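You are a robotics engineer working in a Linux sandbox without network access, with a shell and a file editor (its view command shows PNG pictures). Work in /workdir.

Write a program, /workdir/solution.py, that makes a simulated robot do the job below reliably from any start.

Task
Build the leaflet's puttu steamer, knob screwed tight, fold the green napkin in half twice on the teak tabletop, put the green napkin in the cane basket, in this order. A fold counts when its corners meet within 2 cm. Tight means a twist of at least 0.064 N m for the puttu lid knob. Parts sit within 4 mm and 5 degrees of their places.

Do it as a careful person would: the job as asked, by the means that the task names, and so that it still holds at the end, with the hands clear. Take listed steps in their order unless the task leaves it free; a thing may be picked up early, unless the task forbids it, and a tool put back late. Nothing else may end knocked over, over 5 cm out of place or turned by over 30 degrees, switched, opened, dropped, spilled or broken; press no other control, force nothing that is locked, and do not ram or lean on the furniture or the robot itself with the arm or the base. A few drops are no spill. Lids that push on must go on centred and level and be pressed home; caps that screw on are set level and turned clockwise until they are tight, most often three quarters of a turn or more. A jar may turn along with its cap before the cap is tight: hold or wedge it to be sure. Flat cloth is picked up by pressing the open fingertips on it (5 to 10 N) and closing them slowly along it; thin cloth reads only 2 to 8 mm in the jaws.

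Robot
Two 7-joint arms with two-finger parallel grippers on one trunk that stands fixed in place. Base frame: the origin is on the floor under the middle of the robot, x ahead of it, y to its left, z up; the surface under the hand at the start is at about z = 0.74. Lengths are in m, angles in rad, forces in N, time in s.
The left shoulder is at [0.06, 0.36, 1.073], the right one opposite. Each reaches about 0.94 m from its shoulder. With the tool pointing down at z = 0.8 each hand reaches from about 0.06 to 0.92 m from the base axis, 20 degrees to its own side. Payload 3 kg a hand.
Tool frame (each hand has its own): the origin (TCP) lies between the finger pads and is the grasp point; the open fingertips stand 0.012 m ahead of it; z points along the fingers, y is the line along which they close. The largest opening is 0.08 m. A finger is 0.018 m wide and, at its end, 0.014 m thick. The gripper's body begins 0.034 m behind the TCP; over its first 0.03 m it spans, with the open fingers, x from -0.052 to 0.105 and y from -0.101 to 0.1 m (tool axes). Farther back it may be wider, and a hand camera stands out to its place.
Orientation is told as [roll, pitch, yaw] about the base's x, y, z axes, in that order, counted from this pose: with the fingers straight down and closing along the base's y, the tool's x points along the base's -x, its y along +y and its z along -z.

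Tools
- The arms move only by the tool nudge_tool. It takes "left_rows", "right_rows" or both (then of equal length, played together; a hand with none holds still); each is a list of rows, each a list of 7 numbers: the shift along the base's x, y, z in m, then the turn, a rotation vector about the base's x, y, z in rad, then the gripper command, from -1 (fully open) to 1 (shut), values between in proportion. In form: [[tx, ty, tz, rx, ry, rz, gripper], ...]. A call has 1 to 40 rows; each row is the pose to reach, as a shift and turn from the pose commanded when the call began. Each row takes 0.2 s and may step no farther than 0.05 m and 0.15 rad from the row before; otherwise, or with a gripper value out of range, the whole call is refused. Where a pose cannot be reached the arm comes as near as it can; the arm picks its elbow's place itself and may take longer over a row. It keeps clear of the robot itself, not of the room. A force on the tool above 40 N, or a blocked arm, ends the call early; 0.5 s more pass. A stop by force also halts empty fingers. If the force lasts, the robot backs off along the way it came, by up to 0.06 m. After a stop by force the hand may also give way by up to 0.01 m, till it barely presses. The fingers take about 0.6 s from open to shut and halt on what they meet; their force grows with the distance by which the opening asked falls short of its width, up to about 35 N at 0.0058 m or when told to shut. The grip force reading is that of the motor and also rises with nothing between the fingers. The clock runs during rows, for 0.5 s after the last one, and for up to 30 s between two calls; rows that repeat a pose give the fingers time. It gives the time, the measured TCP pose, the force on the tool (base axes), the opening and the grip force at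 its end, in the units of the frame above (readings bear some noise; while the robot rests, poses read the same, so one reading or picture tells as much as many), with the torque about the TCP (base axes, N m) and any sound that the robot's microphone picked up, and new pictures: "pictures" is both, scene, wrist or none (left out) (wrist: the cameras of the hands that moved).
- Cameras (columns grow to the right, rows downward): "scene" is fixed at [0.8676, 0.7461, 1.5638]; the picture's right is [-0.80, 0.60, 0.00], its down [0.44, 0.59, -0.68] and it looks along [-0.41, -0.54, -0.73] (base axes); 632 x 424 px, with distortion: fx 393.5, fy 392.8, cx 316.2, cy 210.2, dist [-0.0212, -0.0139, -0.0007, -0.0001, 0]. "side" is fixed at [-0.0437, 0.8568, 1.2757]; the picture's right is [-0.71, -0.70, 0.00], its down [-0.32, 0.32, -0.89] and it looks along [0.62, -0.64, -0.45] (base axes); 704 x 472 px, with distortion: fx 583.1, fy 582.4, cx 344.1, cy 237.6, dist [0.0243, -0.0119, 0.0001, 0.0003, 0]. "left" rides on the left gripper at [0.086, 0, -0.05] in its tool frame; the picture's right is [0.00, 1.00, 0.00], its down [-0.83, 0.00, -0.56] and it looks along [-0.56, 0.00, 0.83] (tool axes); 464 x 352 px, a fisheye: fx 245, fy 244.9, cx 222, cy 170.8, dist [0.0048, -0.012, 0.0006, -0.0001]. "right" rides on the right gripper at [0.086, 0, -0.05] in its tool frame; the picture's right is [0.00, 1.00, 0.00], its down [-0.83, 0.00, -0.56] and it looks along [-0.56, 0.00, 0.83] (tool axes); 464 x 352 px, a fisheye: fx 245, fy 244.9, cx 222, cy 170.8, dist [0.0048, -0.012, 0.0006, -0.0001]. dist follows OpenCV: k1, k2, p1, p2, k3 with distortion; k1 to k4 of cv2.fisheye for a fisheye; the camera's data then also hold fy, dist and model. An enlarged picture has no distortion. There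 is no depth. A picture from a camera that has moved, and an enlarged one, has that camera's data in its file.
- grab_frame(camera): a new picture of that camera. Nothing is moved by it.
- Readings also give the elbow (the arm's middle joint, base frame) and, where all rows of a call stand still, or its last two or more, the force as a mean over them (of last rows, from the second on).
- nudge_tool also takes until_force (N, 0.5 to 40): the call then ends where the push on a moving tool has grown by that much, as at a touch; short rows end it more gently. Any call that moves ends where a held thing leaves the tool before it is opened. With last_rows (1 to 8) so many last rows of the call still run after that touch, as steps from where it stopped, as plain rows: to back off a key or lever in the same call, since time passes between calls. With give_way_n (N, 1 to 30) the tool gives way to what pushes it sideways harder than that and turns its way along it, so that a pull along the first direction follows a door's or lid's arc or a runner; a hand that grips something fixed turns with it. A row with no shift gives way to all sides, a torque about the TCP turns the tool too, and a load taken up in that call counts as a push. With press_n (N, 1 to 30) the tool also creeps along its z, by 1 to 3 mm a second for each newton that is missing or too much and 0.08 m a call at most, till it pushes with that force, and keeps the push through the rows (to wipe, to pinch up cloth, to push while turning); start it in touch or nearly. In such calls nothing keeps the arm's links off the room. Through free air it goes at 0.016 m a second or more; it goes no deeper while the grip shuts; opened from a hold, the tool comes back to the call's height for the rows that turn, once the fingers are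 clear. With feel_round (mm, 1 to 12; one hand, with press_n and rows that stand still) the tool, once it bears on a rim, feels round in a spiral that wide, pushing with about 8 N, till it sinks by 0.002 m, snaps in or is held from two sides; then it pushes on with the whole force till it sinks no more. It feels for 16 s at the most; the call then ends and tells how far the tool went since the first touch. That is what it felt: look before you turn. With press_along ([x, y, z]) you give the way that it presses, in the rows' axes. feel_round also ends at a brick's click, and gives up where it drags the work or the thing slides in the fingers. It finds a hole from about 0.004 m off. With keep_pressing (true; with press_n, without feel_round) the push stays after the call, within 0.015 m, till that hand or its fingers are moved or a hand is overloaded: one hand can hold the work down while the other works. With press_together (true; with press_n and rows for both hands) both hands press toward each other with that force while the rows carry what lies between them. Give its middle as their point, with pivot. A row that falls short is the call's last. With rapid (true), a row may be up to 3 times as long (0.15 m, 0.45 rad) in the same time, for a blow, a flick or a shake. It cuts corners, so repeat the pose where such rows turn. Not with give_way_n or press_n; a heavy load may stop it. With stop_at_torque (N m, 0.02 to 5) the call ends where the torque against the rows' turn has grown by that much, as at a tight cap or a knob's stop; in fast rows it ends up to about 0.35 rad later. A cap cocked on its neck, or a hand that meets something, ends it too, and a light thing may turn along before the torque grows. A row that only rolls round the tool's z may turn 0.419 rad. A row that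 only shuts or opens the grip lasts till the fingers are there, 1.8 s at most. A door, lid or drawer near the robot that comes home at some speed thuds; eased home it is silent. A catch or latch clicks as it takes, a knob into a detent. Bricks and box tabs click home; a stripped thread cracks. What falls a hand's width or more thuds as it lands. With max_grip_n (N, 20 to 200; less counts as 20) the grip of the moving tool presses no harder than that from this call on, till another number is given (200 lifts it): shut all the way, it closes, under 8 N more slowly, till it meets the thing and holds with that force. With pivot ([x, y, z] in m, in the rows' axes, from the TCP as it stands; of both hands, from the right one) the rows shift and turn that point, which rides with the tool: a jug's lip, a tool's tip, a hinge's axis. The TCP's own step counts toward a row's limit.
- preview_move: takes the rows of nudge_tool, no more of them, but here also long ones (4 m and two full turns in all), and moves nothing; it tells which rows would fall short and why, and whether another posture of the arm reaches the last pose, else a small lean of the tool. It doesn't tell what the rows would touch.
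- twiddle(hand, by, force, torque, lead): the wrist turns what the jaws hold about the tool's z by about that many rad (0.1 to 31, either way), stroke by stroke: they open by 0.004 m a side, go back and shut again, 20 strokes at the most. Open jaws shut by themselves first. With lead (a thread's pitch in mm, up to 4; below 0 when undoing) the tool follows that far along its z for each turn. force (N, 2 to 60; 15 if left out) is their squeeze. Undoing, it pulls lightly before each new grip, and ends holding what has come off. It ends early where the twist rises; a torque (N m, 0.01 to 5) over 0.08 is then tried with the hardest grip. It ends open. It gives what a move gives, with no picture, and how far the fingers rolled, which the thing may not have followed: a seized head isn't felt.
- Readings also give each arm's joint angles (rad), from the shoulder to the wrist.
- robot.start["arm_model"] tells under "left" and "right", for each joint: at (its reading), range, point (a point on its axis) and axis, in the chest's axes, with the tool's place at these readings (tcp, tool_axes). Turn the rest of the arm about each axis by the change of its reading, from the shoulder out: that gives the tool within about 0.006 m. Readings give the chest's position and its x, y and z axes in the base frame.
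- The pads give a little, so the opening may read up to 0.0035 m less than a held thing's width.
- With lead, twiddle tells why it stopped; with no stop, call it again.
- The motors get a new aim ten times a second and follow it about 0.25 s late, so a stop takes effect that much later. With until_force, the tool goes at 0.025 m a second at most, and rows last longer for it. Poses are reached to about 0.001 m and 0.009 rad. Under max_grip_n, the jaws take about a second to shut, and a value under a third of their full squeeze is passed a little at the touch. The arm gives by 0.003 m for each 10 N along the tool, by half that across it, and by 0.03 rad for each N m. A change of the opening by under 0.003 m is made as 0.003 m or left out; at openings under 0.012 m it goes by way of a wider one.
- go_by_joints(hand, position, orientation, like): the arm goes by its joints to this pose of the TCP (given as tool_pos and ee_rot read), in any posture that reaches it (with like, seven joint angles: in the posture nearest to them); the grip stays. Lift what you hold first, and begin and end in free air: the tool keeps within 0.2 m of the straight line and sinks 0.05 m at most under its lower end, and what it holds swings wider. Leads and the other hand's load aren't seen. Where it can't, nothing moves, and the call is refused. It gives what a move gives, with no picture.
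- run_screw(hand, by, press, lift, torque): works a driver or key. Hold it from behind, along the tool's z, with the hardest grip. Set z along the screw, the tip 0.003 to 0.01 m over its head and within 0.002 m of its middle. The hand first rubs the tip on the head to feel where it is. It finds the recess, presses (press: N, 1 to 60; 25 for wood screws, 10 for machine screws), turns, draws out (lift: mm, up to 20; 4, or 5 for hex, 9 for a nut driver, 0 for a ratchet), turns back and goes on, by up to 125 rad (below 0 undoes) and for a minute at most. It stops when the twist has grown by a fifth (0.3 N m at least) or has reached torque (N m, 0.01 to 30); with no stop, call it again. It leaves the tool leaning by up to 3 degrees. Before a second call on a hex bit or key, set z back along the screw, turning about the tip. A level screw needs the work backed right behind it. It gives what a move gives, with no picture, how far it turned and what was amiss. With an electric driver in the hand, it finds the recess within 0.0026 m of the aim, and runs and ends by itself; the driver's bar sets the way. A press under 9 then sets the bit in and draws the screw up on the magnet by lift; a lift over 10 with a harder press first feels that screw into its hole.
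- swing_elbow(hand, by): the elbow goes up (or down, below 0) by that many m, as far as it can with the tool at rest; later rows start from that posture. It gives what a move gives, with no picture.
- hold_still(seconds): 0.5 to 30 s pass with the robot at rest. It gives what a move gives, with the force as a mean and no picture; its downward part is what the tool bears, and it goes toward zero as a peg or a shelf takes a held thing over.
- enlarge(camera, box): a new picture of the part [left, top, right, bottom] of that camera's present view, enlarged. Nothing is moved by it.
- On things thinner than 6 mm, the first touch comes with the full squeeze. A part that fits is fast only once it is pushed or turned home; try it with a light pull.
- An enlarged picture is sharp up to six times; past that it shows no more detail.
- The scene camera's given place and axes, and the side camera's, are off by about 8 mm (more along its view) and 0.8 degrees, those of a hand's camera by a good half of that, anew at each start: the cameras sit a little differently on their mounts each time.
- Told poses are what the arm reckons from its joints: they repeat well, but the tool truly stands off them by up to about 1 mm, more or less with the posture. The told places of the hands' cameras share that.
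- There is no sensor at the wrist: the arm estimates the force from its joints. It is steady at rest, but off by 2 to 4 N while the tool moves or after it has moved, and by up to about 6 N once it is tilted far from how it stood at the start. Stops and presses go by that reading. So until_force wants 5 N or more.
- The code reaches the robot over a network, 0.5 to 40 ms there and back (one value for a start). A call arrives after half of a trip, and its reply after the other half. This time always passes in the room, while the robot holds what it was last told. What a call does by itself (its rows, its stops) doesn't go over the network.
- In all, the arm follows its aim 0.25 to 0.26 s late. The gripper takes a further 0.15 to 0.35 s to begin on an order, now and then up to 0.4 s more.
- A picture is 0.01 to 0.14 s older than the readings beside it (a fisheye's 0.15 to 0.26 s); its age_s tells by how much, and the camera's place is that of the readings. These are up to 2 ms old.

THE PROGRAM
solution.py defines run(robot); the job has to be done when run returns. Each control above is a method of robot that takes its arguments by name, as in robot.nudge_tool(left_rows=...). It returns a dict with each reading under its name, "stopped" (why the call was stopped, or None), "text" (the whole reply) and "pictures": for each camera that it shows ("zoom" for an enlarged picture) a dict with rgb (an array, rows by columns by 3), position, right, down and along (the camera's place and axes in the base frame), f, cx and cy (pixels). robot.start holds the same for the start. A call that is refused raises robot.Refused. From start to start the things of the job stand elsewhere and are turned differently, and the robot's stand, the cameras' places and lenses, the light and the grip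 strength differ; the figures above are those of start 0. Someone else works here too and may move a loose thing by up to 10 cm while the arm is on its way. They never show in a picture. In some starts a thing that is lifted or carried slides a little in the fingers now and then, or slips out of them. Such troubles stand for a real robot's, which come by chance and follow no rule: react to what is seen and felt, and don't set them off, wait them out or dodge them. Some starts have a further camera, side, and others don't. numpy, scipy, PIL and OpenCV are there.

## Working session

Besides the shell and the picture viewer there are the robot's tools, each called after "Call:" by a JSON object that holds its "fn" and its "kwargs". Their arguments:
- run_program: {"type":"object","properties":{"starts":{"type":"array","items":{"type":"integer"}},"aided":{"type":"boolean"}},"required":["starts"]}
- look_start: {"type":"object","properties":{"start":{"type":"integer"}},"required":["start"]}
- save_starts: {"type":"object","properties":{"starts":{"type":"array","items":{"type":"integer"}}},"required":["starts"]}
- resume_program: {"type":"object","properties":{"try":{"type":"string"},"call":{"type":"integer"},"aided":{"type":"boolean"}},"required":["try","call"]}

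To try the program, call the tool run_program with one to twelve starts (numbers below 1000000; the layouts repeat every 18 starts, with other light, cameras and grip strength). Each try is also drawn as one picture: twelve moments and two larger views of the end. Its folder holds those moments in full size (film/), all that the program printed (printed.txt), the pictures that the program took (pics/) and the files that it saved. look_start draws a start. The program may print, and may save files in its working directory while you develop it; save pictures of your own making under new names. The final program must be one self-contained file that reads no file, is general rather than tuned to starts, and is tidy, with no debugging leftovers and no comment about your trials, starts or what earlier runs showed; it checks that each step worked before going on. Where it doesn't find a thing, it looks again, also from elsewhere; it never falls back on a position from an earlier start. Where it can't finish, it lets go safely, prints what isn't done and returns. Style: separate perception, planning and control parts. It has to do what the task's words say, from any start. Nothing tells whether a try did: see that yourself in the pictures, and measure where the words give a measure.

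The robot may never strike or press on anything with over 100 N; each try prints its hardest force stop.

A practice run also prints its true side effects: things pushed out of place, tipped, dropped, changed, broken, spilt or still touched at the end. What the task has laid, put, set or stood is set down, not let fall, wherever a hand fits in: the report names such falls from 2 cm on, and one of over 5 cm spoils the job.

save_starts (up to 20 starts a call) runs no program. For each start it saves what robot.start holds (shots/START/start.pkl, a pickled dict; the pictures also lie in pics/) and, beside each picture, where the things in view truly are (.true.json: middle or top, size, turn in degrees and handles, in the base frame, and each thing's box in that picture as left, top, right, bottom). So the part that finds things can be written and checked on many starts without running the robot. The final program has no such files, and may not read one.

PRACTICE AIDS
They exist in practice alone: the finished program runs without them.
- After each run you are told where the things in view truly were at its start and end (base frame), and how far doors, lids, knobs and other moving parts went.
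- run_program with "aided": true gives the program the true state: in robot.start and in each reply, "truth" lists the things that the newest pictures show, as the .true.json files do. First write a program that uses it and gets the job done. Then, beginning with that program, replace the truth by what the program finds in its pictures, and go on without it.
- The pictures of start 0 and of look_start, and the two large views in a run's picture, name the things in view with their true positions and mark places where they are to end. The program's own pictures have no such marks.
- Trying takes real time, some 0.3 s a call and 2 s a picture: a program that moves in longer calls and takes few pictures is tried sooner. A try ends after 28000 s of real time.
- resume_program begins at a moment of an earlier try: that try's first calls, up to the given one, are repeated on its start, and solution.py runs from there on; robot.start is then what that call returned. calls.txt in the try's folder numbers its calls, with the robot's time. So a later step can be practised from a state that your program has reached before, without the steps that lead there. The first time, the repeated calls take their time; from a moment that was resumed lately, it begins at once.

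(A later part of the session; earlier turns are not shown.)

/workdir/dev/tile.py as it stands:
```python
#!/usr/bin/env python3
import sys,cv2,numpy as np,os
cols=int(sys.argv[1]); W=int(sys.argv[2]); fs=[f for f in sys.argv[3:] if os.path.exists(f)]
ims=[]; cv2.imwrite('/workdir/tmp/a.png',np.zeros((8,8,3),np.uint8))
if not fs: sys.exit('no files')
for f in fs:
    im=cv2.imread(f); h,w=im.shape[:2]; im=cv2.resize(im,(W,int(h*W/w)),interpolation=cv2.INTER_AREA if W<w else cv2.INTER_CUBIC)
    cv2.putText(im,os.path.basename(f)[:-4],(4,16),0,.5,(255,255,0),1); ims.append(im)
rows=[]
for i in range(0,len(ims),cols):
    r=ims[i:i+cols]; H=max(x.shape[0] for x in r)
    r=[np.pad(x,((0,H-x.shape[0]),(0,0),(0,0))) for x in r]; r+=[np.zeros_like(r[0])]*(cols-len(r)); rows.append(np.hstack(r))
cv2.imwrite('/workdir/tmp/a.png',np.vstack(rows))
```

```bash
cd /workdir && cat src/30_napkin.py src/40_kinematics.py src/42_clearance.py
```

```text
# ---------------------------------------------------------------------------
# Perception: the napkin
# ---------------------------------------------------------------------------

NAPKIN_SIDE = 0.36
PLAID_PERIOD, PLAID_STRIPE, PLAID_MARGINS = 0.05, 0.011, (0.025, 0.035)


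class Plan:
    """Pictures laid on a level plane and seen from above; rows run along x, columns along y."""

    def __init__(self, views, low, high, height, step=0.001):
        self.low, self.step, self.height = np.array(low[:2]), step, height
        x, y = np.meshgrid(np.arange(low[0], high[0], step), np.arange(low[1], high[1], step), indexing="ij")
        points = np.dstack([x, y, np.full_like(x, height)])
        self.rgb, self.seen = np.zeros((*x.shape, 3), np.float32), np.zeros(x.shape, bool)
        for view in views:
            pixels = view.project(points)
            fresh = view.sees(pixels) & (view.sample(view.own_hand, pixels) == 0) & ~self.seen
            self.rgb[fresh] = view.sample(view.rgb, pixels)[fresh]
            self.seen |= fresh
        light = np.log(cv2.GaussianBlur(self.rgb, (0, 0), 1.0) + 4)
        self.redness, self.blueness = light[..., 0] - light[..., 1], light[..., 2] - light[..., 1]

    def points(self, cells):
        """The places of cells given as (column, row)."""
        cells = np.reshape(cells, (-1, 2))
        return np.c_[self.low + cells[:, ::-1] * self.step, np.full(len(cells), self.height)]

    def cells(self, points):
        return ((points[..., :2] - self.low) / self.step)[..., ::-1]

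    def at(self, image, points):
        return ndimage.map_coordinates(image, np.moveaxis(self.cells(points)[..., ::-1], -1, 0), order=0)

    def disc(self, diameter):
        return cv2.getStructuringElement(cv2.MORPH_ELLIPSE, (int(diameter / self.step) | 1,) * 2)

    def morph(self, mask, operation, diameter):
        return cv2.morphologyEx(mask.astype(np.uint8), operation, self.disc(diameter)) > 0


def largest_patch(mask):
    labels, count = ndimage.label(mask)
    return ndimage.binary_fill_holes(labels == 1 + np.argmax(np.bincount(labels.ravel(), minlength=2)[1:]))


@dataclass(frozen=True)
class Tip:
    """A point of the outline that sticks out, the two edges that leave it, and how much it looks like a corner."""
    p: np.ndarray
    edges: np.ndarray
    likeness: float

    @property
    def inward(self):
        return unit(self.edges.sum(axis=0))


class Napkin:
    """The napkin as it lies."""

    def __init__(self, plan):
        self.plan = plan
        green = plan.morph(plan.seen & (plan.redness < -0.3), cv2.MORPH_OPEN, 0.003)
        body = largest_patch(plan.morph(green, cv2.MORPH_CLOSE, 0.021))
        pale = plan.seen & (plan.redness < 0.15) & (plan.blueness > -0.55) & plan.morph(body, cv2.MORPH_DILATE, 0.017)
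        self.mask = largest_patch(plan.morph(pale | green, cv2.MORPH_OPEN, 0.003) & plan.morph(body, cv2.MORPH_DILATE, 0.017))
        self.area = self.mask.sum() * plan.step ** 2
        if self.area < 0.004:
            raise StepFailed("the napkin is not in sight")
        self.whole = not (plan.morph(self.mask, cv2.MORPH_DILATE, 0.007) & ~np.pad(plan.seen[1:-1, 1:-1], 1)).any()
        self.stripes = np.clip((plan.redness + 0.55) / 0.4, 0, 1)
        contour = max(cv2.findContours(self.mask.astype(np.uint8), cv2.RETR_EXTERNAL, cv2.CHAIN_APPROX_NONE)[0], key=len)
        self.outline = evenly_spaced(plan.points(contour), 0.002)
        self.middle = plan.points(np.argwhere(self.mask).mean(axis=0)[::-1])[0]

    def tips(self):
        ahead, behind = np.roll(self.outline, -12, axis=0) - self.outline, np.roll(self.outline, 12, axis=0) - self.outline
        sharpness = (unit(ahead) * unit(behind)).sum(axis=1)
        convex = self.plan.at(self.mask, self.outline + (ahead + behind) / 4)
        peaks = convex & (sharpness > -0.8) & (sharpness == ndimage.maximum_filter1d(sharpness * convex - ~convex, 17, mode="wrap"))
        return [self.tip_at(i) for i in np.flatnonzero(peaks)]

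    def tip_at(self, index):
        point = self.outline[index]
        runs = [np.take(self.outline, index + side * np.arange(3, 22), axis=0, mode="wrap") for side in (1, -1)]
        edges = np.array([unit(run[-8:].mean(axis=0) - run[:8].mean(axis=0)) for run in runs])
        return Tip(point, edges, self.corner_likeness(point, edges))

    def corner_likeness(self, point, edges):
        """How well the plaid at a tip matches that of a corner which lies flat (1 at best)."""
        u, v = np.meshgrid(*[np.arange(0.003, 0.056, 0.002)] * 2)
        patch = point + u[..., None] * edges[0] + v[..., None] * edges[1]
        stripes, inside = self.plan.at(self.stripes, patch), self.plan.at(self.mask, patch)
        best = 0.0
        for first, second in itertools.product(np.arange(0.019, 0.038, 0.003), repeat=2):
            pattern = np.maximum(np.abs(u - first) < PLAID_STRIPE / 2, np.abs(v - second) < PLAID_STRIPE / 2)
            best = max(best, np.corrcoef(pattern.ravel(), (stripes * inside).ravel() + 1e-9 * u.ravel())[0, 1])
        return best * inside.mean() * np.clip(2 - 2 * abs(edges[0] @ edges[1]) / 0.8, 0, 1)


def evenly_spaced(loop, spacing):
    loop = ndimage.gaussian_filter1d(loop, 1.0, axis=0, mode="wrap")
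    loop = np.r_[loop, loop[:1]]
    along = np.r_[0, np.cumsum(norm(np.diff(loop, axis=0)))]
    return np.stack([np.interp(np.arange(0, along[-1], spacing), along, values) for values in loop.T], axis=1)


# ---------------------------------------------------------------------------
# Planning: reach
# ---------------------------------------------------------------------------

class ArmModel:
    """Forward and inverse kinematics of one arm, for many poses at once."""

    def __init__(self, model, chest):
        self.reference = np.array(model["at"])
        self.low, self.high = np.array(model["range"]).T
        self.points = chest @ np.array(model["point"])
        self.axes = unit(np.array(model["axis"]) @ chest.R.T)
        self.tool = chest @ Pose(np.array(model["tcp"]), Rotation.from_matrix(np.array(model["tool_axes"]).T).as_matrix())
        self.shoulder = self.points[0]
        self.handed = np.sign(self.axes[0, 2])

    def azimuth(self, point):
        return heading(point - self.shoulder)

    def forward(self, joints):
        """Tool places, tool axes, and the joints' points and axes for rows of joint angles."""
        count = len(joints)
        R, p = np.tile(np.eye(3), (count, 1, 1)), np.zeros((count, 3))
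        points, axes = np.empty((count, 7, 3)), np.empty((count, 7, 3))
        for j in range(7):
            points[:, j], axes[:, j] = R @ self.points[j] + p, R @ self.axes[j]
            R = R @ turn(np.outer(joints[:, j] - self.reference[j], self.axes[j]))
            p = points[:, j] - R @ self.points[j]
        return R @ self.tool.p + p, R @ self.tool.R, points, axes

    def solve(self, poses):
        """Elbow-up joint angles for the poses, and how far each keeps from the joints' ends (rad)."""
        goal_p, goal_R = np.array([q.p for q in poses]), np.array([q.R for q in poses])
        wrist = goal_p - 0.2 * goal_R[:, :, 2] - self.shoulder
        azimuth = np.arctan2(wrist[:, 1], wrist[:, 0])
        upright = np.array([turn_onto(R[:, 2], -UP) @ R for R in goal_R])
        yaw = np.arctan2(-upright[:, 1, 0], -upright[:, 0, 0])
        middle = (self.low + self.high) / 2
        joints = np.tile(vec(0, 0.4, 0, 2.0, 0, 0.75, 0), (len(poses), 1))
        joints[:, 0] = self.handed * azimuth
        joints[:, 6] = middle[6] + wrap(self.handed * (azimuth - yaw) - middle[6])
        for step in range(30):
            p, R, points, axes = self.forward(joints)
            error = np.c_[goal_p - p, 0.3 * turn_vector(goal_R @ R.transpose(0, 2, 1))]
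            J = np.concatenate([np.cross(axes, p[:, None] - points), 0.3 * axes], axis=2)
            J[:, 2] *= 0.0 if step < 22 else 0.5
            change = (J @ np.linalg.solve(J.transpose(0, 2, 1) @ J + 3e-4 * np.eye(6), error[..., None]))[..., 0]
            change *= np.minimum(1.0, 0.4 / np.maximum(np.abs(change).max(axis=1), 1e-9))[:, None]
            joints = np.clip(joints + change, self.low, self.high)
        room = np.minimum(joints - self.low, self.high - joints)
        room[:, 3] = np.minimum(self.high[3] - joints[:, 3], (joints[:, 3] - 0.55) / 2)
        return joints, np.where(norm(error) < 0.002, room.min(axis=1), -norm(error))

    def margin(self, poses):
        return self.solve(poses)[1]


# ---------------------------------------------------------------------------
# Planning: room for the hand and the arm
# ---------------------------------------------------------------------------

def hand_boxes(opening):
    """The gripper as boxes (low corner, high corner) in the tool frame; the four of the fingers come first."""
    half = opening / 2
    boxes = []
    for side in (-1, 1):
        boxes.append([(-0.009, side * half, -0.008), (0.009, side * (half + 0.014), FINGERTIP)])
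        boxes.append([(-0.011, side * half, -0.034), (0.011, side * (half + 0.027), -0.008)])
    boxes += [[(-0.03, -0.102, -0.11), (0.03, 0.102, -0.034)], [(-0.053, -0.04, -0.11), (0.107, 0.04, -0.034)],
              [(-0.06, -0.06, -0.25), (0.06, 0.06, -0.11)]]
    return np.sort(np.array(boxes), axis=1)


def hand_clearance(poses, boxes, points, most=0.03):
    """For each pose, the least distance from the boxes to the points."""
    room = np.full(len(poses), most)
    middles, halves = boxes.mean(axis=1).astype(np.float32), (np.diff(boxes, axis=1)[:, 0] / 2).astype(np.float32)
    for i, pose in enumerate(poses):
        local = ((points - pose.p) @ pose.R).astype(np.float32)
        local = local[((local > boxes[:, 0].min(axis=0) - most) & (local < boxes[:, 1].max(axis=0) + most)).all(axis=1)]
        if len(local):
            outside = np.abs(local[:, None] - middles) - halves
            room[i] = min(most, (norm(np.maximum(outside, 0)) + np.minimum(outside.max(axis=2), 0)).min())
    return room


def arm_balls(arm, joints):
    """The arm from the elbow to the fingers as balls: centres for each row of joint angles, and radii."""
    p, R, points, axes = arm.forward(joints)
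    elbow, wrist, side = points[:, 3], points[:, 4], axes[:, 5]
    balls = [(wrist + share * (elbow - wrist), 0.075) for share in (0.25, 0.5, 0.75, 1.0)]
    balls += [(wrist + way * side, 0.062) for way in (-0.05, 0.05)]
    balls += [(p + R @ vec(*place), radius) for *place, radius in (
        (0, 0, -0.24, 0.055), (0, 0, -0.18, 0.055), (0, 0.035, -0.125, 0.05), (0, -0.035, -0.125, 0.05),
        (0, 0, -0.07, 0.038), (0, 0.07, -0.07, 0.038), (0, -0.07, -0.07, 0.038), (0.086, 0, -0.055, 0.026),
        (0, 0.03, -0.012, 0.022), (0, -0.03, -0.012, 0.022))]
    return np.stack([centre for centre, _ in balls], axis=1), np.array([radius for _, radius in balls])


def gap_between(first, second):
    """The least gap between two sets of balls, row by row."""
    (a, a_radii), (b, b_radii) = first, second
    return (norm(a[:, :, None] - b[:, None]) - a_radii[:, None] - b_radii).min(axis=(1, 2))


CAMERA_MOUNT = vec(0.086, 0.0, -0.05)
CAMERA_SLANT = np.radians(34.2)


def viewpoint(point, distance, yaw, elevation, above_axis=0.2):
    """The tool pose from which the hand camera sees the point a little above its axis, clear of the fingers."""
    R = turn(UP * yaw) @ turn(vec(0, elevation - np.pi / 2 + CAMERA_SLANT - above_axis, 0)) @ FINGERS_DOWN
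    sight = vec(-np.sin(CAMERA_SLANT - above_axis), 0, np.cos(CAMERA_SLANT - above_axis))
    return Pose(point - R @ (distance * sight + CAMERA_MOUNT), R)
```

```bash
cd /workdir && cat src/60_rig.py dev/dbg.py dev/lib.py dev/exp.sh tmp/e.py
```

```text
# ---------------------------------------------------------------------------
# Control: the robot's calls
# ---------------------------------------------------------------------------

ROW_TIME = 0.2
MAX_ROWS = 40


class Rig:
    """The robot with its latest readings, moved by absolute poses."""

    def __init__(self, robot):
        self.robot = robot
        self.readings = dict(robot.start)
        chest = Pose(np.array(self.readings["chest position"]), np.array(self.readings["chest axes"]).T)
        self.arms = {hand: ArmModel(robot.start["arm_model"][hand], chest) for hand in HANDS}
        self.opening = {hand: FULL_OPENING if self.width(hand) > 0.02 else 0.0 for hand in HANDS}

    def call(self, control, **arguments):
        try:
            reply = getattr(self.robot, control)(**arguments)
        except self.robot.Refused as refusal:
            raise StepFailed(f"{control} was refused: {refusal}") from refusal
        self.readings.update(reply)
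        return reply

    def pose(self, hand):
        axes = Rotation.from_euler("xyz", self.readings[hand + "_ee_rot"]).as_matrix() @ FINGERS_DOWN
        return Pose(np.array(self.readings[hand + "_tool_pos"]), axes)

    def joints(self, hand):
        return np.array(self.readings[hand + "_joint angles"])

    def width(self, hand):
        return self.readings[hand + "_grip_width"]

    def force(self, hand):
        return np.array(self.readings[hand + "_wrist_force"])

    def wait(self, seconds):
        self.call("hold_still", seconds=seconds)

    def play(self, steps, **options):
        """Play {hand: [(pose, opening), ...]}; gives the reply of the last call that was made."""
        total, done = len(next(iter(steps.values()))), 0
        while True:
            rows = {}
            for hand, row_goals in steps.items():
                start = self.pose(hand)
                rows[hand] = np.array([np.r_[pose.p - start.p, turn_vector(pose.R @ start.R.T), 1 - 2 * opening / FULL_OPENING]
                                       for pose, opening in row_goals[done:done + MAX_ROWS]])
            turned = np.max([norm(r[:, 3:6]) for r in rows.values()], axis=0)
            count = int(np.argmax(turned > 2.8)) or len(turned)
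            done += count
            reply = self.call("nudge_tool", **{hand + "_rows": r[:count].tolist() for hand, r in rows.items()}, **options)
            for hand, row_goals in steps.items():
                self.opening[hand] = row_goals[done - 1][1]
            if done == total or reply["stopped"] or "out of reach" in reply["text"]:
                return reply

    def follow(self, paths, speed=0.2, spin=0.6, rest=0, **options):
        """Take the hands through their waypoints {hand: [pose, ...]} together."""
        steps = {hand: [] for hand in paths}
        legs = {hand: list(itertools.pairwise([self.pose(hand), *path])) for hand, path in paths.items()}
        for leg in zip(*legs.values()):
            seconds = max(max(norm(b.p - a.p) / speed, norm(turn_vector(b.R @ a.R.T)) / spin) for a, b in leg)
            count = max(1, int(np.ceil(seconds / ROW_TIME - 0.1)))
            for hand, (a, b) in zip(paths, leg):
                steps[hand] += [(a.blend(b, (i + 1) / count), self.opening[hand]) for i in range(count)]
        return self.play({hand: rows + rows[-1:] * rest for hand, rows in steps.items()}, **options)

    def glide(self, paths, within=0.003, **options):
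        """As follow, but the hands have to arrive; a small miss is corrected."""
        for _ in range(3):
            reply = self.follow(paths, **options)
            paths = {hand: path[-1:] for hand, path in paths.items()}
            miss = max(max(norm(self.pose(hand).p - goal.p), 0.06 * norm(turn_vector(self.pose(hand).R @ goal.R.T)))
                       for hand, (goal,) in paths.items())
            if reply["stopped"] or miss < within or "out of reach" in reply["text"]:
                break
        if reply["stopped"] or miss > 0.006:
            raise StepFailed(f"a hand did not get to its place ({reply['stopped'] or 'out of reach'})")

    def move(self, hand, *path, **options):
        return self.glide({hand: path}, **options)

    def swing(self, hand, pose):
        """Go to a pose in free air, by the joints where the arm has to change its posture."""
        joints, margin = (x[0] for x in self.arms[hand].solve([pose]))
        if margin < 0:
            raise StepFailed(f"the {hand} hand cannot reach {np.round(pose.p, 2)}")
        angles = Rotation.from_matrix(pose.R @ FINGERS_DOWN).as_euler("xyz")
        self.call("go_by_joints", hand=hand, position=pose.p.tolist(), orientation=angles.tolist(), like=joints.tolist())

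    def jaws(self, openings, seconds=0.6, **options):
        """Bring the fingers of {hand: opening} there, evenly over the given time."""
        count = max(1, round(seconds / ROW_TIME))
        steps = {}
        for hand, goal in openings.items():
            ramp = np.linspace(min(self.width(hand), FULL_OPENING), goal, count + 1)[1:].clip(0, FULL_OPENING)
            steps[hand] = [(self.pose(hand), opening) for opening in [*ramp, goal]]
        return self.play(steps, **options)


import builtins, pickle, time, json
np.set_printoptions(precision=4,suppress=True,linewidth=170)
_log=open('log.txt','w'); T0=time.time()
def log(*a): builtins.print(*a,file=_log,flush=True)
TRUTH={}
_call=Rig.call
def _note(r):
    for t in r.get('truth') or []: TRUTH[t['name']+('T' if 'top' in t else '')]=t
def call(s,control,**k):
    r=_call(s,control,**k); _note(r); s.ncall=getattr(s,'ncall',0)+1
    odd=[l for l in r['text'].split('\n') if not l.startswith(('time','left_','right_','chest','left joints allow','right joints allow','taken','stops so far')) and 'cx and cy' not in l]
    if odd: log('  #%d t=%s'%(s.ncall,s.readings['time']),control,' | '.join(odd))
    return r
Rig.call=call
def state(g,h,tag=''):
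    r=g.readings; log(tag,h,'#%d'%g.ncall,'t',r['time'],'real %.0f'%(time.time()-T0),'p',g.pose(h).p,'rot',r[h+'_ee_rot'],'F',g.force(h),'T',r[h+'_wrist_torque'],'w',g.width(h),'gf',r[h+'_grasp_force'],'q',g.joints(h))
def snap(g,name,cam,box=None):
    r=g.call('grab_frame',camera=cam) if box is None else g.call('enlarge',camera=cam,box=[int(x) for x in box])
    p=dict(r['pictures'][cam if box is None else 'zoom'])
    if cam in HANDS: p['tool']=(g.pose(cam).p,g.pose(cam).R)
    p['truth']=r.get('truth')
    cv2.imwrite(name+'.png',p['rgb'][:,:,::-1]); pickle.dump(p,open(name+'.pkl','wb'))
    return p
def _project(c,P):
    A=np.array([c['right'],c['down'],c['along']]); q=(np.array(P)-c['position'])@A.T
    x,y=q[:,0]/q[:,2],q[:,1]/q[:,2]
    if c.get('model')=='fisheye':
        r=np.hypot(x,y)+1e-12; t=np.arctan(r); x,y=x*t/r,y*t/r
    return np.stack([c['cx']+c['f']*x,c['cy']+c['f']*y],1)
_cams={}
def zoom_at(g,name,cam,P,rad):
    if cam in HANDS:
        T=g.pose(cam); R=T.R; c=dict(position=T@[.086,0,-.05],right=R@[0,1,0],down=R@[-.827,0,-.562],along=R@[-.562,0,.827],f=245.,cx=222.,cy=170.8,model='fisheye'); W,H=464,352
    else:
        if cam not in _cams: _cams[cam]=g.robot.start['pictures'].get(cam) or g.call('grab_frame',camera=cam)['pictures'][cam]
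        c=_cams[cam]; H,W=c['rgb'].shape[:2]
    u=_project(c,np.array([P]))[0]; k=c['f']*rad/norm(np.array(P)-c['position'])
    return snap(g,name,cam,[max(0,u[0]-k),max(0,u[1]-k),min(W,u[0]+k),min(H,u[1]+k)])
def view_pose(P,dist,yaw,elev):
    R=turn(UP*yaw)@turn([0,elev-np.radians(55.8),0])@FINGERS_DOWN
    return Pose(np.array(P)-dist*(R@[-.562,0,.827])-R@[.086,0,-.05],R)
def pinch(g,h,P,R,w=.035):
    g.opening[h]=w
    g.move(h,Pose(at_height(P,.84),R)); g.move(h,Pose(at_height(P,.758),R),speed=.12)
    g.follow({h:[Pose(at_height(P,.745),R)]},until_force=5)
    g.jaws({h:0.},1.4,press_n=7); state(g,h,'pinch')
def nap(g,tag):
    N=TRUTH['green napkin']; log(tag,N['own_corners'],N['lies_open'],'top',N['top_z']); return np.array(N['own_corners'])
def guarded(f):
    def run(robot):
        import traceback
        g=Rig(robot); g.ncall=0; _note(robot.start)
        try: f(g)
        except Exception: log(traceback.format_exc())
        log('end real %.0f'%(time.time()-T0))
    return run
def lane(g):
    B=np.array(TRUTH['cane basketT']['top']); pot=np.array(TRUTH['puttu pot']['centre'])
    return TRUTH['teak tabletopT']['top'][0]-.39,(B[1]+.125+pot[1]-.06)/2
def side_R(az,dip=0.): return turn(UP*az)@turn([0,-(np.pi/2-dip),0])@FINGERS_DOWN
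def pinch2(g,poses,w=.05,press=7,secs=1.4):
    for h in poses: g.opening[h]=w
    g.glide({h:[Pose(at_height(q.p,.84),q.R)] for h,q in poses.items()})
    g.glide({h:[Pose(at_height(q.p,.757),q.R)] for h,q in poses.items()},speed=.12)
    g.jaws({h:w for h in poses},.8,press_n=press)
    g.jaws({h:0. for h in poses},secs,press_n=press)
    for h in poses: state(g,h,'pinch')
def stretch(g,limit,tension=5):
    a,b=g.pose('left'),g.pose('right'); d=unit(level(a.p-b.p)); f0=None
    while norm(g.pose('left').p-g.pose('right').p)<limit:
        g.glide({'left':[g.pose('left').shifted(d*.005)],'right':[g.pose('right').shifted(-d*.005)]},rest=1)
        f=(g.force('right')-g.force('left'))@d/2
        if f0 is None: f0=f
        log('sep %.3f f %.1f'%(norm(g.pose('left').p-g.pose('right').p),f))
        if f-f0>tension: break
    return norm(g.pose('left').p-g.pose('right').p)
PARK={'left':Pose(vec(.4,.55,1.1),pointing_down(0)),'right':Pose(vec(.4,-.35,1.1),pointing_down(0))}
def top(g,name,P,rad=.23):
    g.swing('left',PARK['left']); g.swing('right',view_pose(at_height(P,.74),.45,.6,1.45)); zoom_at(g,name,'right',at_height(P,.74),rad); return nap(g,name)
def best_view(g,h,P,dist,elev):
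    A=g.arms[h]; az=A.azimuth(P)
    c=[view_pose(P,dist,az+A.handed*y,elev) for y in np.arange(-1,3.3,.4)]; m=A.margin(c)
    return c[int(np.argmax(np.minimum(m,.3)-.01*np.arange(len(c))))]
def top(g,name,P,rad=.23,h='left'):
    P=at_height(P,.74); g.swing(other(h),PARK[other(h)]); g.swing(h,best_view(g,h,P,.42,1.4)); zoom_at(g,name,h,P,rad); return nap(g,name)
NAMES={POT:'puttu pot',NOZZLE:'steam nozzle',CUP:'puttu cup',SIEVE:'sieve disc',LID:'puttu cup lid',KNOB:'puttu lid knob'}
def tpose(S):
    t=TRUTH[NAMES[S]]; R=turn(UP*np.radians(t['yaw'])); c=np.array(t['centre'])
    return Pose(c-R@[.0245 if S is CUP else 0,0,S.height/2],R)
def tlog(tag,*Ss):
    for S in Ss:
        t=TRUTH[NAMES[S]]; log(' ',tag,S.name,'foot',tpose(S).p,'yaw',t['yaw'],'tilt',t['tilt'],{k:v for k,v in t.items() if k not in('name','centre','size','yaw','tilt','box','foot_top_z')})
def which():
    import glob
    return (round(TRUTH['puttu pot']['centre'][0],3),round(TRUTH['puttu pot']['centre'][1],3))
HOLD={'left':pointing_down(-np.pi/2),'right':pointing_down(np.pi/2)}
def pair(mid,s,ang=0.):
    T=turn(UP*ang); return {h:Pose(np.array(mid)+T@vec(0,k*s/2,0),T@HOLD[h]) for h,k in (('left',1),('right',-1))}
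def pairpath(g,steps,**k):
    P=[pair(*x) for x in steps]; g.glide({h:[p[h] for p in P] for h in HANDS},**k)
def sep(g): return norm(g.pose('left').p-g.pose('right').p)
def taut(g,mid,limit):
    P=pair(mid,limit); r=g.follow({h:[P[h]] for h in HANDS},speed=.012,until_force=5); log('taut',sep(g),g.force('left'),g.force('right'),r['stopped']); return sep(g)
def hover2(g,poses,z=.92):
    for h in poses: g.swing(h,Pose(at_height(poses[h].p,z),poses[h].R))
def close(g,name,P,h='left',rad=.06,elev=1.0,dist=.2):
    P=at_height(P,.745); g.swing(h,best_view(g,h,P,dist,elev)); zoom_at(g,name,h,P,rad)
def vsnap(g,name,h,P,rad):
    p=zoom_at(g,name,h,P,rad); p['opening']=g.width(h); pickle.dump(p,open(name+'.pkl','wb')); os.remove(name+'.png'); return View(p,g.pose(h),g.width(h))
import os
def fit_best(g,h,c,bias=0.):
    j,m=g.arms[h].solve(c); i=int(np.argmax(np.minimum(m,.2)-10*(m<.02)-.02*np.abs(j-g.joints(h)).max(1)+bias)); return c[i]
def draw_nap(N,marks=()):
    P=N.plan; im=P.rgb[:,:,::-1].astype(np.uint8).copy(); I=lambda p:tuple(np.round(P.cells(np.array(p))).astype(int))
    for t in N.tips:
        if t.likeness>.3: cv2.putText(im,'%.2f'%t.likeness,I(t.p-.025*t.inward-[0,.015,0]),0,.55,(0,255,255),1)
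    if 'green napkin' in TRUTH:
      for i,c in enumerate(TRUTH['green napkin']['own_corners']): cv2.circle(im,I(c),4,(0,0,255),-1); cv2.putText(im,'%d:%d'%(i,round(c[2]*1000-741)),I(np.array(c)+[.016,.004,0]),0,.5,(80,80,255),2)
    for m in marks: cv2.drawMarker(im,I(m),(255,255,0),0,18,2)
    return im
def look_nap(g,name,C):
    C=at_height(C,.742)
    if g.pose('right').p[1]>-.3: g.swing('right',PARK['right'])
    g.swing('left',fit_best(g,'left',[viewpoint(C,.52,y,1.45) for y in np.arange(-3.6,1.3,.3)]))
    v=vsnap(g,name,'left',C,.33); N=Napkin(Plan([v],C-.33,C+.33,.742)); cv2.imwrite(name+'.png',draw_nap(N)); nap(g,name); log('  area %.2f whole %s call %d'%(N.area/.1296,N.whole,g.ncall)); return N
def grip_at(p,closing,flip=0): return Pose(at_height(p,.753),pointing_down(heading(closing)-np.pi/2+flip*np.pi))
def release(g,hands):
    g.jaws({h:.05 for h in hands},1.4,press_n=4); g.glide({h:[g.pose(h).raised(.05),g.pose(h).raised(.16)] for h in hands},speed=.12)
def push_board(g):
    D=TRUTH['yellow prep board']; c=np.array(D['centre']); P=vec(c[0]+.0,c[1]-.15,.7545); R=pointing_down(-np.pi/2); L='left'
    pot=tpose(POT).p; P[0]=pot[0]-.085 if pot[0]-.085>c[0]-.06 else pot[0]+.085
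    R=pointing_down(-np.pi/2+np.pi*0,(0,.75)) 
    g.swing(L,Pose(P+vec(0,-.03,.18),R)); g.jaws({L:0},.2); g.move(L,Pose(P+vec(0,-.0,.002),R)); g.move(L,Pose(P+vec(0,.17,.002),R),speed=.1); g.move(L,Pose(P+vec(0,.1,.2),R)); g.jaws({L:.05},.2)
import glob,os,pickle,json,time,sys
exec(''.join(open(f).read() for f in sorted(glob.glob('/workdir/src/*.py'))))
np.set_printoptions(precision=4,suppress=True,linewidth=170)
def start(s): return pickle.load(open(f'/workdir/shots/{s}/start.pkl','rb'))
class FakeRobot:
    Refused=Exception
    def __init__(s,n): s.start=start(n)
def load(f):
    p=pickle.load(open(f,'rb')); v=View(p,Pose(*p['tool']) if 'tool' in p else None,p.get('opening',.08)); v.truth={t['name']+('T' if 'top' in t else ''):t for t in p.get('truth') or []}; return v
def draw_nap(N,truth=None,marks=()):
    P=N.plan; im=P.rgb[:,:,::-1].astype(np.uint8).copy(); I=lambda p:tuple(np.round(P.cells(np.array(p))).astype(int))
    cv2.polylines(im,[np.round(P.cells(N.outline)).astype(np.int32)],True,(255,0,255),1)
    for t in N.tips:
        for e in t.edges: cv2.line(im,I(t.p),I(t.p+.03*e),(0,255,255),1)
        cv2.putText(im,'%.2f'%t.likeness,I(t.p-.02*t.inward),0,.5,(0,255,255),1)
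    if truth and 'green napkin' in truth:
        for i,c in enumerate(truth['green napkin']['own_corners']): cv2.circle(im,I(c),4,(0,0,255),-1); cv2.putText(im,'%d:%d'%(i,round(c[2]*1000-741)),I(np.array(c)+[.016,.004,0]),0,.45,(80,80,255),1)
    for m in marks: cv2.drawMarker(im,I(m),(255,255,255),0,14,2)
    return im
#!/bin/bash
# solution.py = all sources + debug helpers + experiment from stdin
cd /workdir; cat src/*.py dev/dbg.py - > solution.py; python3 -m py_compile solution.py
def hang_lay(g,tip,X,Y0,sense,tag):
    L='left'; P=tip.p+.02*tip.inward
    c=[grip_at(P,tip.inward,f) for f in (0,1)]; G=fit_best(g,L,c)
    hover2(g,{L:G}); pinch2(g,{L:G})
    if g.width(L)<.0008: g.jaws({L:.05}); g.move(L,g.pose(L).raised(.15)); return
    # sense +1: the cloth side of the pad leads
    yaw0=heading(-G.R[:,0]); d=wrap(np.pi/2*sense-heading(tip.inward)); az=g.arms[L].azimuth(vec(X,Y0+.25,0))
    y1=min([yaw0+d+k*2*np.pi for k in (-1,0,1)],key=lambda y:abs(y-az+.78)); y0=min([yaw0+k*2*np.pi for k in (-1,0,1)],key=lambda y:abs(y-g.arms[L].azimuth(P)+.78))
    if abs(y1-az+.78)>2.3: y1=np.clip(y1,az-.78-2.3,az-.78+2.3)
    a=at_height(P,1.0); b=vec(X,Y0,1.27)
    g.move(L,*[Pose(a+(b-a)*t,pointing_down(y0+(y1-y0)*t)) for t in (0,.25,.5,.75,1)],speed=.22,spin=.7); R=pointing_down(y1); g.wait(1)
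    zoom_at(g,tag+'h','scene',[X,Y0,1.],.3); nap(g,'hang')
    g.move(L,*[Pose(vec(X,Y0+y,z),R) for y,z in [(.0,1.235),(.08,1.2),(.3,.98),(.5,.79),(.54,.765)]],speed=.18); g.jaws({L:.05}); g.move(L,g.pose(L).raised(.15))
def two_lay(g,a,b,inward,X0,Y,tag):
    if a[1]<b[1]: a,b=b,a
    along=unit(a-b); n=np.cross(UP,along); n*=np.sign(n@inward)
    a,b=a-.012*along+.012*n,b+.012*along+.012*n
    ang=heading(a-b)-np.pi/2; mid=at_height((a+b)/2,.76); s=norm(a-b)
    P=pair(mid,s,ang); hover2(g,P); pinch2(g,P)
    if min(g.width(h) for h in HANDS)<.0008: log('missed'); release(g,HANDS); return
    s=min(s-.015,.3); M=vec(X0+.1,Y,1.17)
    pairpath(g,[(mid+UP*.15,s,ang),(mid+UP*.3,s,ang)]+[((mid+UP*.3)*(1-t)+t*M,s,ang*(1-t)) for t in (.25,.5,.75,1)])
    s=taut(g,M,.42)-.012
    zoom_at(g,tag+'h','scene',M-UP*.2,.3); nap(g,'hang')
    pairpath(g,[(vec(X0+x,Y,z),s) for x,z in [(0,1.15),(.0,1.09),(.07,1.06),(.22,.91),(.34,.79),(.38,.757)]],speed=.15)
    release(g,HANDS)
@guarded
def run(g):
    X0=TRUTH['teak tabletopT']['top'][0]-.39; B=TRUTH['cane basketT']; a=np.radians(B['yaw']); Y0=B['top'][1]+.125*(abs(np.cos(a))+abs(np.sin(a))); Y=Y0+.21
    N=look_nap(g,'a0',TRUTH['green napkin']['centre'])
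    push_board(g)
    tip=max(N.tips,key=lambda t:t.likeness+8*norm(t.p-N.middle)); X=X0+.2
    hang_lay(g,tip,X,Y0+.02,1,'a0'); N=look_nap(g,'a1',[X,Y0+.27])
    tip=min(N.tips,key=lambda t:t.p[1]-.02*t.likeness)
    hang_lay(g,tip,X,Y0+.02,-1,'a1'); N=look_nap(g,'a2',[X,Y0+.27])
    A=min(N.tips,key=lambda t:t.p[1]-.02*t.likeness)
    for it in range(3):
        good=[t for t in N.tips if t.likeness>.7]
        prs=[(s.likeness+t.likeness+norm(s.p-t.p),s,t) for s,t in itertools.combinations(good,2) if .27<norm(s.p-t.p)<.37]
        if prs: _,A,T=max(prs,key=lambda x:x[0]); P=T.p; log('pair')
        else:
            if it: A=max(N.tips,key=lambda t:t.likeness)
            d=norm(N.outline-A.p); ax=unit(N.middle-A.p); lat=np.abs(np.cross(ax,N.outline-A.p)[:,2])
            P=N.outline[np.argmax(np.where((d>.2)&(d<.365),lat+.2*d,-1))]; log('side')
        cv2.imwrite('a%d.png'%(it+2),draw_nap(N,[A.p,P]))
        two_lay(g,A.p,P,N.middle-(A.p+P)/2,X0,Y,'a%d'%(it+2)); N=look_nap(g,'a%d'%(it+3),[X0+.21,Y])
        if N.area>.96*.1296: break
```

```bash
cd /workdir && for s in 0 3 4 6 9 16; do echo "=== $s"; cut -c1-260 runs/022_start$s/log.txt | grep -v "^  File\|^    \|Traceback" | tail -22; done; ls runs/022_start16
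```

```text
=== 0
a0 [[0.524, -0.028, 0.741], [0.47, 0.065, 0.741], [0.427, 0.028, 0.757], [0.575, -0.16, 0.754]] 0.18 top 0.807
  area 0.15 whole True call 3
pinch left #14 t 24.6 real 76 p [ 0.5403 -0.1309  0.7538] rot [0.003, 0.005, -2.473] F [ 2.7 -1.2  6.9] T [0.04, 0.13, 0.19] w 0.0029 gf 35.5 q [ 0.773  0.878  0.026  1.599 -0.042  0.663 -1.649]
hang [[0.604, -0.135, 0.991], [0.446, -0.111, 0.847], [0.557, -0.103, 0.989], [0.501, -0.16, 1.244]] 0.11 top 1.279
  #19 t=35.4 nudge_tool stopped in row 23 (left hand): the force on the tool passed its limit at 40 N (the readings are from after the stop); the commanded pose is now the measured one
<run_path>.StepFailed: a hand did not get to its place (stopped in row 23 (left hand): the force on the tool passed its limit at 40 N (the readings are from after the stop); the commanded pose is now the measured one)

end real 143
=== 3
a0 [[0.592, 0.004, 0.741], [0.597, 0.109, 0.741], [0.552, 0.096, 0.742], [0.497, -0.102, 0.741]] 0.22 top 0.811
  area 0.21 whole True call 3
  #13 t=22.9 nudge_tool stopped in row 4 (left hand): the force on the tool passed its limit at 40 N (the readings are from after the stop); the commanded pose is now the measured one
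<run_path>.StepFailed: a hand did not get to its place (stopped in row 4 (left hand): the force on the tool passed its limit at 40 N (the readings are from after the stop); the commanded pose is now the measured one)

end real 43
=== 4
a0 [[0.456, 0.057, 0.741], [0.423, 0.158, 0.741], [0.382, 0.112, 0.771], [0.447, -0.089, 0.741]] 0.23 top 0.801
  area 0.21 whole True call 3
pinch left #16 t 29.2 real 79 p [ 0.4491 -0.0911  0.7535] rot [0.0, 0.003, -2.812] F [-2.3 -1.9  6.5] T [0.33, -0.22, -0.09] w 0.0022 gf 36.6 q [ 0.846  0.679  0.012  2.002 -0.023  0.461 -1.936]
hang [[0.484, -0.089, 0.953], [0.419, -0.15, 0.822], [0.476, -0.08, 0.996], [0.442, -0.1, 1.267]] 0.12 top 1.283
a1 [[0.525, 0.175, 0.745], [0.441, 0.011, 0.741], [0.472, 0.267, 0.764], [0.447, 0.447, 0.754]] 0.47 top 0.776
  area 0.47 whole False call 24
pinch left #29 t 54.1 real 170 p [0.436  0.035  0.7533] rot [0.002, 0.003, -3.099] F [-2.4  0.2  5.6] T [0.15, -0.14, -0.03] w 0.0021 gf 42.7 q [ 0.677  0.511  0.026  2.361 -0.056  0.265 -2.344]
hang [[0.42, -0.032, 0.971], [0.44, -0.096, 1.251], [0.457, -0.054, 0.969], [0.448, -0.099, 0.827]] 0.1 top 1.274
a2 [[0.412, 0.225, 0.741], [0.439, 0.433, 0.749], [0.466, 0.249, 0.741], [0.41, 0.031, 0.762]] 0.63 top 0.771
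  area 0.63 whole True call 38
side
pinch left #44 t 88.2 real 280 p [0.5462 0.2764 0.7532] rot [0.0, 0.0, -2.119] F [-2.4 -1.7  6.9] T [0.21, -0.03, 0.05] w 0.0024 gf 42.8 q [ 0.166  0.506  0.003  2.37  -0.002  0.264 -1.948]
pinch right #44 t 88.2 real 280 p [0.3916 0.0279 0.7534] rot [0.002, -0.002, 1.016] F [-1.9  0.2  7.3] T [-0.14, -0.24, -0.05] w 0.0 gf 33.4 q [ 0.845  0.532  0.014  2.314 -0.017  0.293 -0.141]
missed
a3 [[0.412, 0.224, 0.741], [0.449, 0.436, 0.741], [0.48, 0.241, 0.741], [0.416, 0.048, 0.754]] 0.63 top 0.77
  area 0.61 whole False call 49
side
  #53 t=105.4 nudge_tool stopped in row 4 (left hand): the force on the tool passed its limit at 40 N (the readings are from after the stop); the commanded pose is now the measured one
<run_path>.StepFailed: a hand did not get to its place (stopped in row 4 (left hand): the force on the tool passed its limit at 40 N (the readings are from after the stop); the commanded pose is now the measured one)

end real 316
=== 6
a0 [[0.569, -0.07, 0.74], [0.563, 0.037, 0.741], [0.505, 0.014, 0.749], [0.549, -0.2, 0.756]] 0.22 top 0.808
  area 0.19 whole True call 3
pinch left #14 t 30.0 real 106 p [0.5719 0.0048 0.7563] rot [0.004, -0.002, -1.291] F [-0.3  0.   6.6] T [-0.05, 0.17, 0.02] w 0.0039 gf 5.1 q [ 0.588  0.726  0.017  1.894 -0.026  0.52  -0.668]
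hang [[0.435, -0.147, 1.109], [0.52, -0.155, 1.259], [0.555, -0.136, 1.011], [0.438, -0.13, 0.961]] 0.09 top 1.292
  #19 t=42.0 nudge_tool stopped in row 22 (left hand): the force on the tool passed its limit at 40 N (the readings are from after the stop); the commanded pose is now the measured one
<run_path>.StepFailed: a hand did not get to its place (stopped in row 22 (left hand): the force on the tool passed its limit at 40 N (the readings are from after the stop); the commanded pose is now the measured one)

end real 170
=== 9
a0 [[0.542, 0.069, 0.741], [0.518, 0.167, 0.741], [0.463, 0.123, 0.759], [0.549, -0.071, 0.741]] 0.21 top 0.801
  area 0.12 whole True call 3
  #14 t=25.8 nudge_tool stopped in row 6 (left hand): the held thing left the tool; the commanded pose is now the measured one
pinch left #14 t 25.8 real 84 p [0.5701 0.0891 0.7561] rot [0.004, -0.002, -1.622] F [ 1.1 -0.2  2.2] T [-0.2, 0.21, 0.06] w 0.0072 gf 1.3 q [ 0.463  0.637  0.023  2.077 -0.031  0.422 -1.112]
hang [[0.529, -0.087, 1.236], [0.656, -0.092, 1.076], [0.563, -0.032, 0.942], [0.489, -0.119, 1.056]] 0.1 top 1.293
a1 [[0.53, 0.435, 0.744], [0.654, 0.321, 0.741], [0.599, 0.239, 0.741], [0.463, 0.272, 0.741]] 0.28 top 0.787
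  area 0.12 whole True call 22
pinch left #27 t 61.6 real 245 p [0.5773 0.2136 0.7544] rot [0.0, 0.004, -2.997] F [ 0.4 -0.3  6.9] T [0.23, 0.06, -0.18] w 0.0053 gf 8.8 q [ 0.239  0.572  0.031  2.222 -0.054  0.344 -2.683]
hang [[0.572, -0.132, 0.865], [0.568, -0.107, 0.973], [0.515, -0.076, 1.247], [0.616, -0.087, 1.017]] 0.1 top 1.283
a2 [[0.584, 0.098, 0.741], [0.512, 0.204, 0.748], [0.507, 0.454, 0.743], [0.603, 0.286, 0.741]] 0.33 top 0.778
  area 0.30 whole True call 36
side
  #40 t=89.0 nudge_tool stopped in row 4 (left hand): the force on the tool passed its limit at 42 N (the readings are from after the stop); the commanded pose is now the measured one
<run_path>.StepFailed: a hand did not get to its place (stopped in row 4 (left hand): the force on the tool passed its limit at 42 N (the readings are from after the stop); the commanded pose is now the measured one)

end real 317
=== 16
  #46 t=98.5 nudge_tool stopped in row 8 (right hand): the force on the tool changed by as much as was asked; the commanded pose now lies on the row's line, as far along as the tool got
taut 0.22020919599326455 [-0.2 -2.6 -1.1] [-0.4  3.9 -1.9] stopped in row 8 (right hand): the force on the tool changed by as much as was asked; the commanded pose now lies on the row's line, as far along as the tool got
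hang [[0.375, 0.185, 1.057], [0.443, 0.182, 0.819], [0.385, -0.03, 0.833], [0.394, -0.041, 1.161]] 0.09 top 1.173
a3 [[0.66, 0.226, 0.741], [0.413, 0.2, 0.74], [0.357, -0.012, 0.742], [0.68, -0.031, 0.755]] 0.63 top 0.767
  area 0.61 whole True call 54
pair
pinch left #60 t 130.6 real 399 p [ 0.3653 -0.0014  0.7535] rot [0.0, -0.002, -0.065] F [-1.1  1.6  9.6] T [0.05, 0.07, 0.1] w 0.0021 gf 30.1 q [ 0.852  0.476  0.014  2.438 -0.031  0.225  0.829]
pinch right #60 t 130.6 real 399 p [ 0.6676 -0.0201  0.7537] rot [-0.005, 0.009, 3.068] F [2.7 0.9 6.8] T [0.07, 0.22, 0.0] w 0.0023 gf 25.0 q [ 0.487  0.902  0.026  1.553 -0.035  0.675 -2.539]
  #63 t=139.2 nudge_tool stopped in row 9 (left hand): the force on the tool changed by as much as was asked; the commanded pose now lies on the row's line, as far along as the tool got
taut 0.3184016331616407 [-1.3 -3.  -1.4] [ 0.3  3.9 -2. ] stopped in row 9 (left hand): the force on the tool changed by as much as was asked; the commanded pose now lies on the row's line, as far along as the tool got
hang [[0.461, -0.089, 0.848], [0.403, 0.225, 0.839], [0.394, 0.243, 1.16], [0.395, -0.102, 1.172]] 0.07 top 1.177
a4 [[0.436, -0.064, 0.741], [0.364, 0.218, 0.753], [0.678, 0.238, 0.755], [0.7, -0.096, 0.752]] 0.85 top 0.763
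  area 0.81 whole True call 71
side
pinch left #77 t 179.3 real 520 p [0.6547 0.2208 0.7533] rot [0.002, 0.005, -3.1] F [ 0.3 -0.5  5.9] T [-0.12, 0.18, 0.08] w 0.0068 gf 3.6 q [ 0.215  0.709  0.016  1.943 -0.021  0.487 -2.857]
pinch right #77 t 179.3 real 520 p [0.3703 0.2088 0.7536] rot [0.0, 0.0, 0.042] F [-1.9 -0.2  8.4] T [-0.2, -0.23, -0.12] w 0.0074 gf 4.1 q [ 1.059  0.785  0.012  1.78  -0.014  0.576  1.038]
  #80 t=189.0 nudge_tool stopped in row 10 (right hand): the force on the tool changed by as much as was asked; the commanded pose now lies on the row's line, as far along as the tool got
taut 0.3040002631577809 [-0.8 -2.9 -1.9] [-0.2  3.6 -1. ] stopped in row 10 (right hand): the force on the tool changed by as much as was asked; the commanded pose now lies on the row's line, as far along as the tool got
hang [[0.38, -0.081, 0.836], [0.395, -0.071, 1.166], [0.387, 0.239, 1.169], [0.386, 0.257, 0.85]] 0.07 top 1.171
a5 [[0.356, -0.096, 0.741], [0.695, -0.071, 0.747], [0.691, 0.24, 0.747], [0.369, 0.249, 0.748]] 0.88 top 0.756
  area 0.83 whole True call 87
end real 611
a0.pkl
a0.png
a0h.pkl
a0h.png
a1.pkl
a1.png
a1h.pkl
a1h.png
a2.pkl
a2.png
a2h.pkl
a2h.png
a3.pkl
a3.png
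a3h.pkl
a3h.png
a4.pkl
a4.png
a4h.pkl
a4h.png
a5.pkl
a5.png
calls.txt
film
film.png
log.txt
pics
printed.txt
solution.py
```

```bash
cd /workdir && dev/tile.py 3 600 runs/022_start16/a0.png runs/022_start16/a1.png runs/022_start16/a2.png runs/022_start16/a3.png runs/022_start16/a4.png runs/022_start16/a5.png
```

```text
(no output)
```

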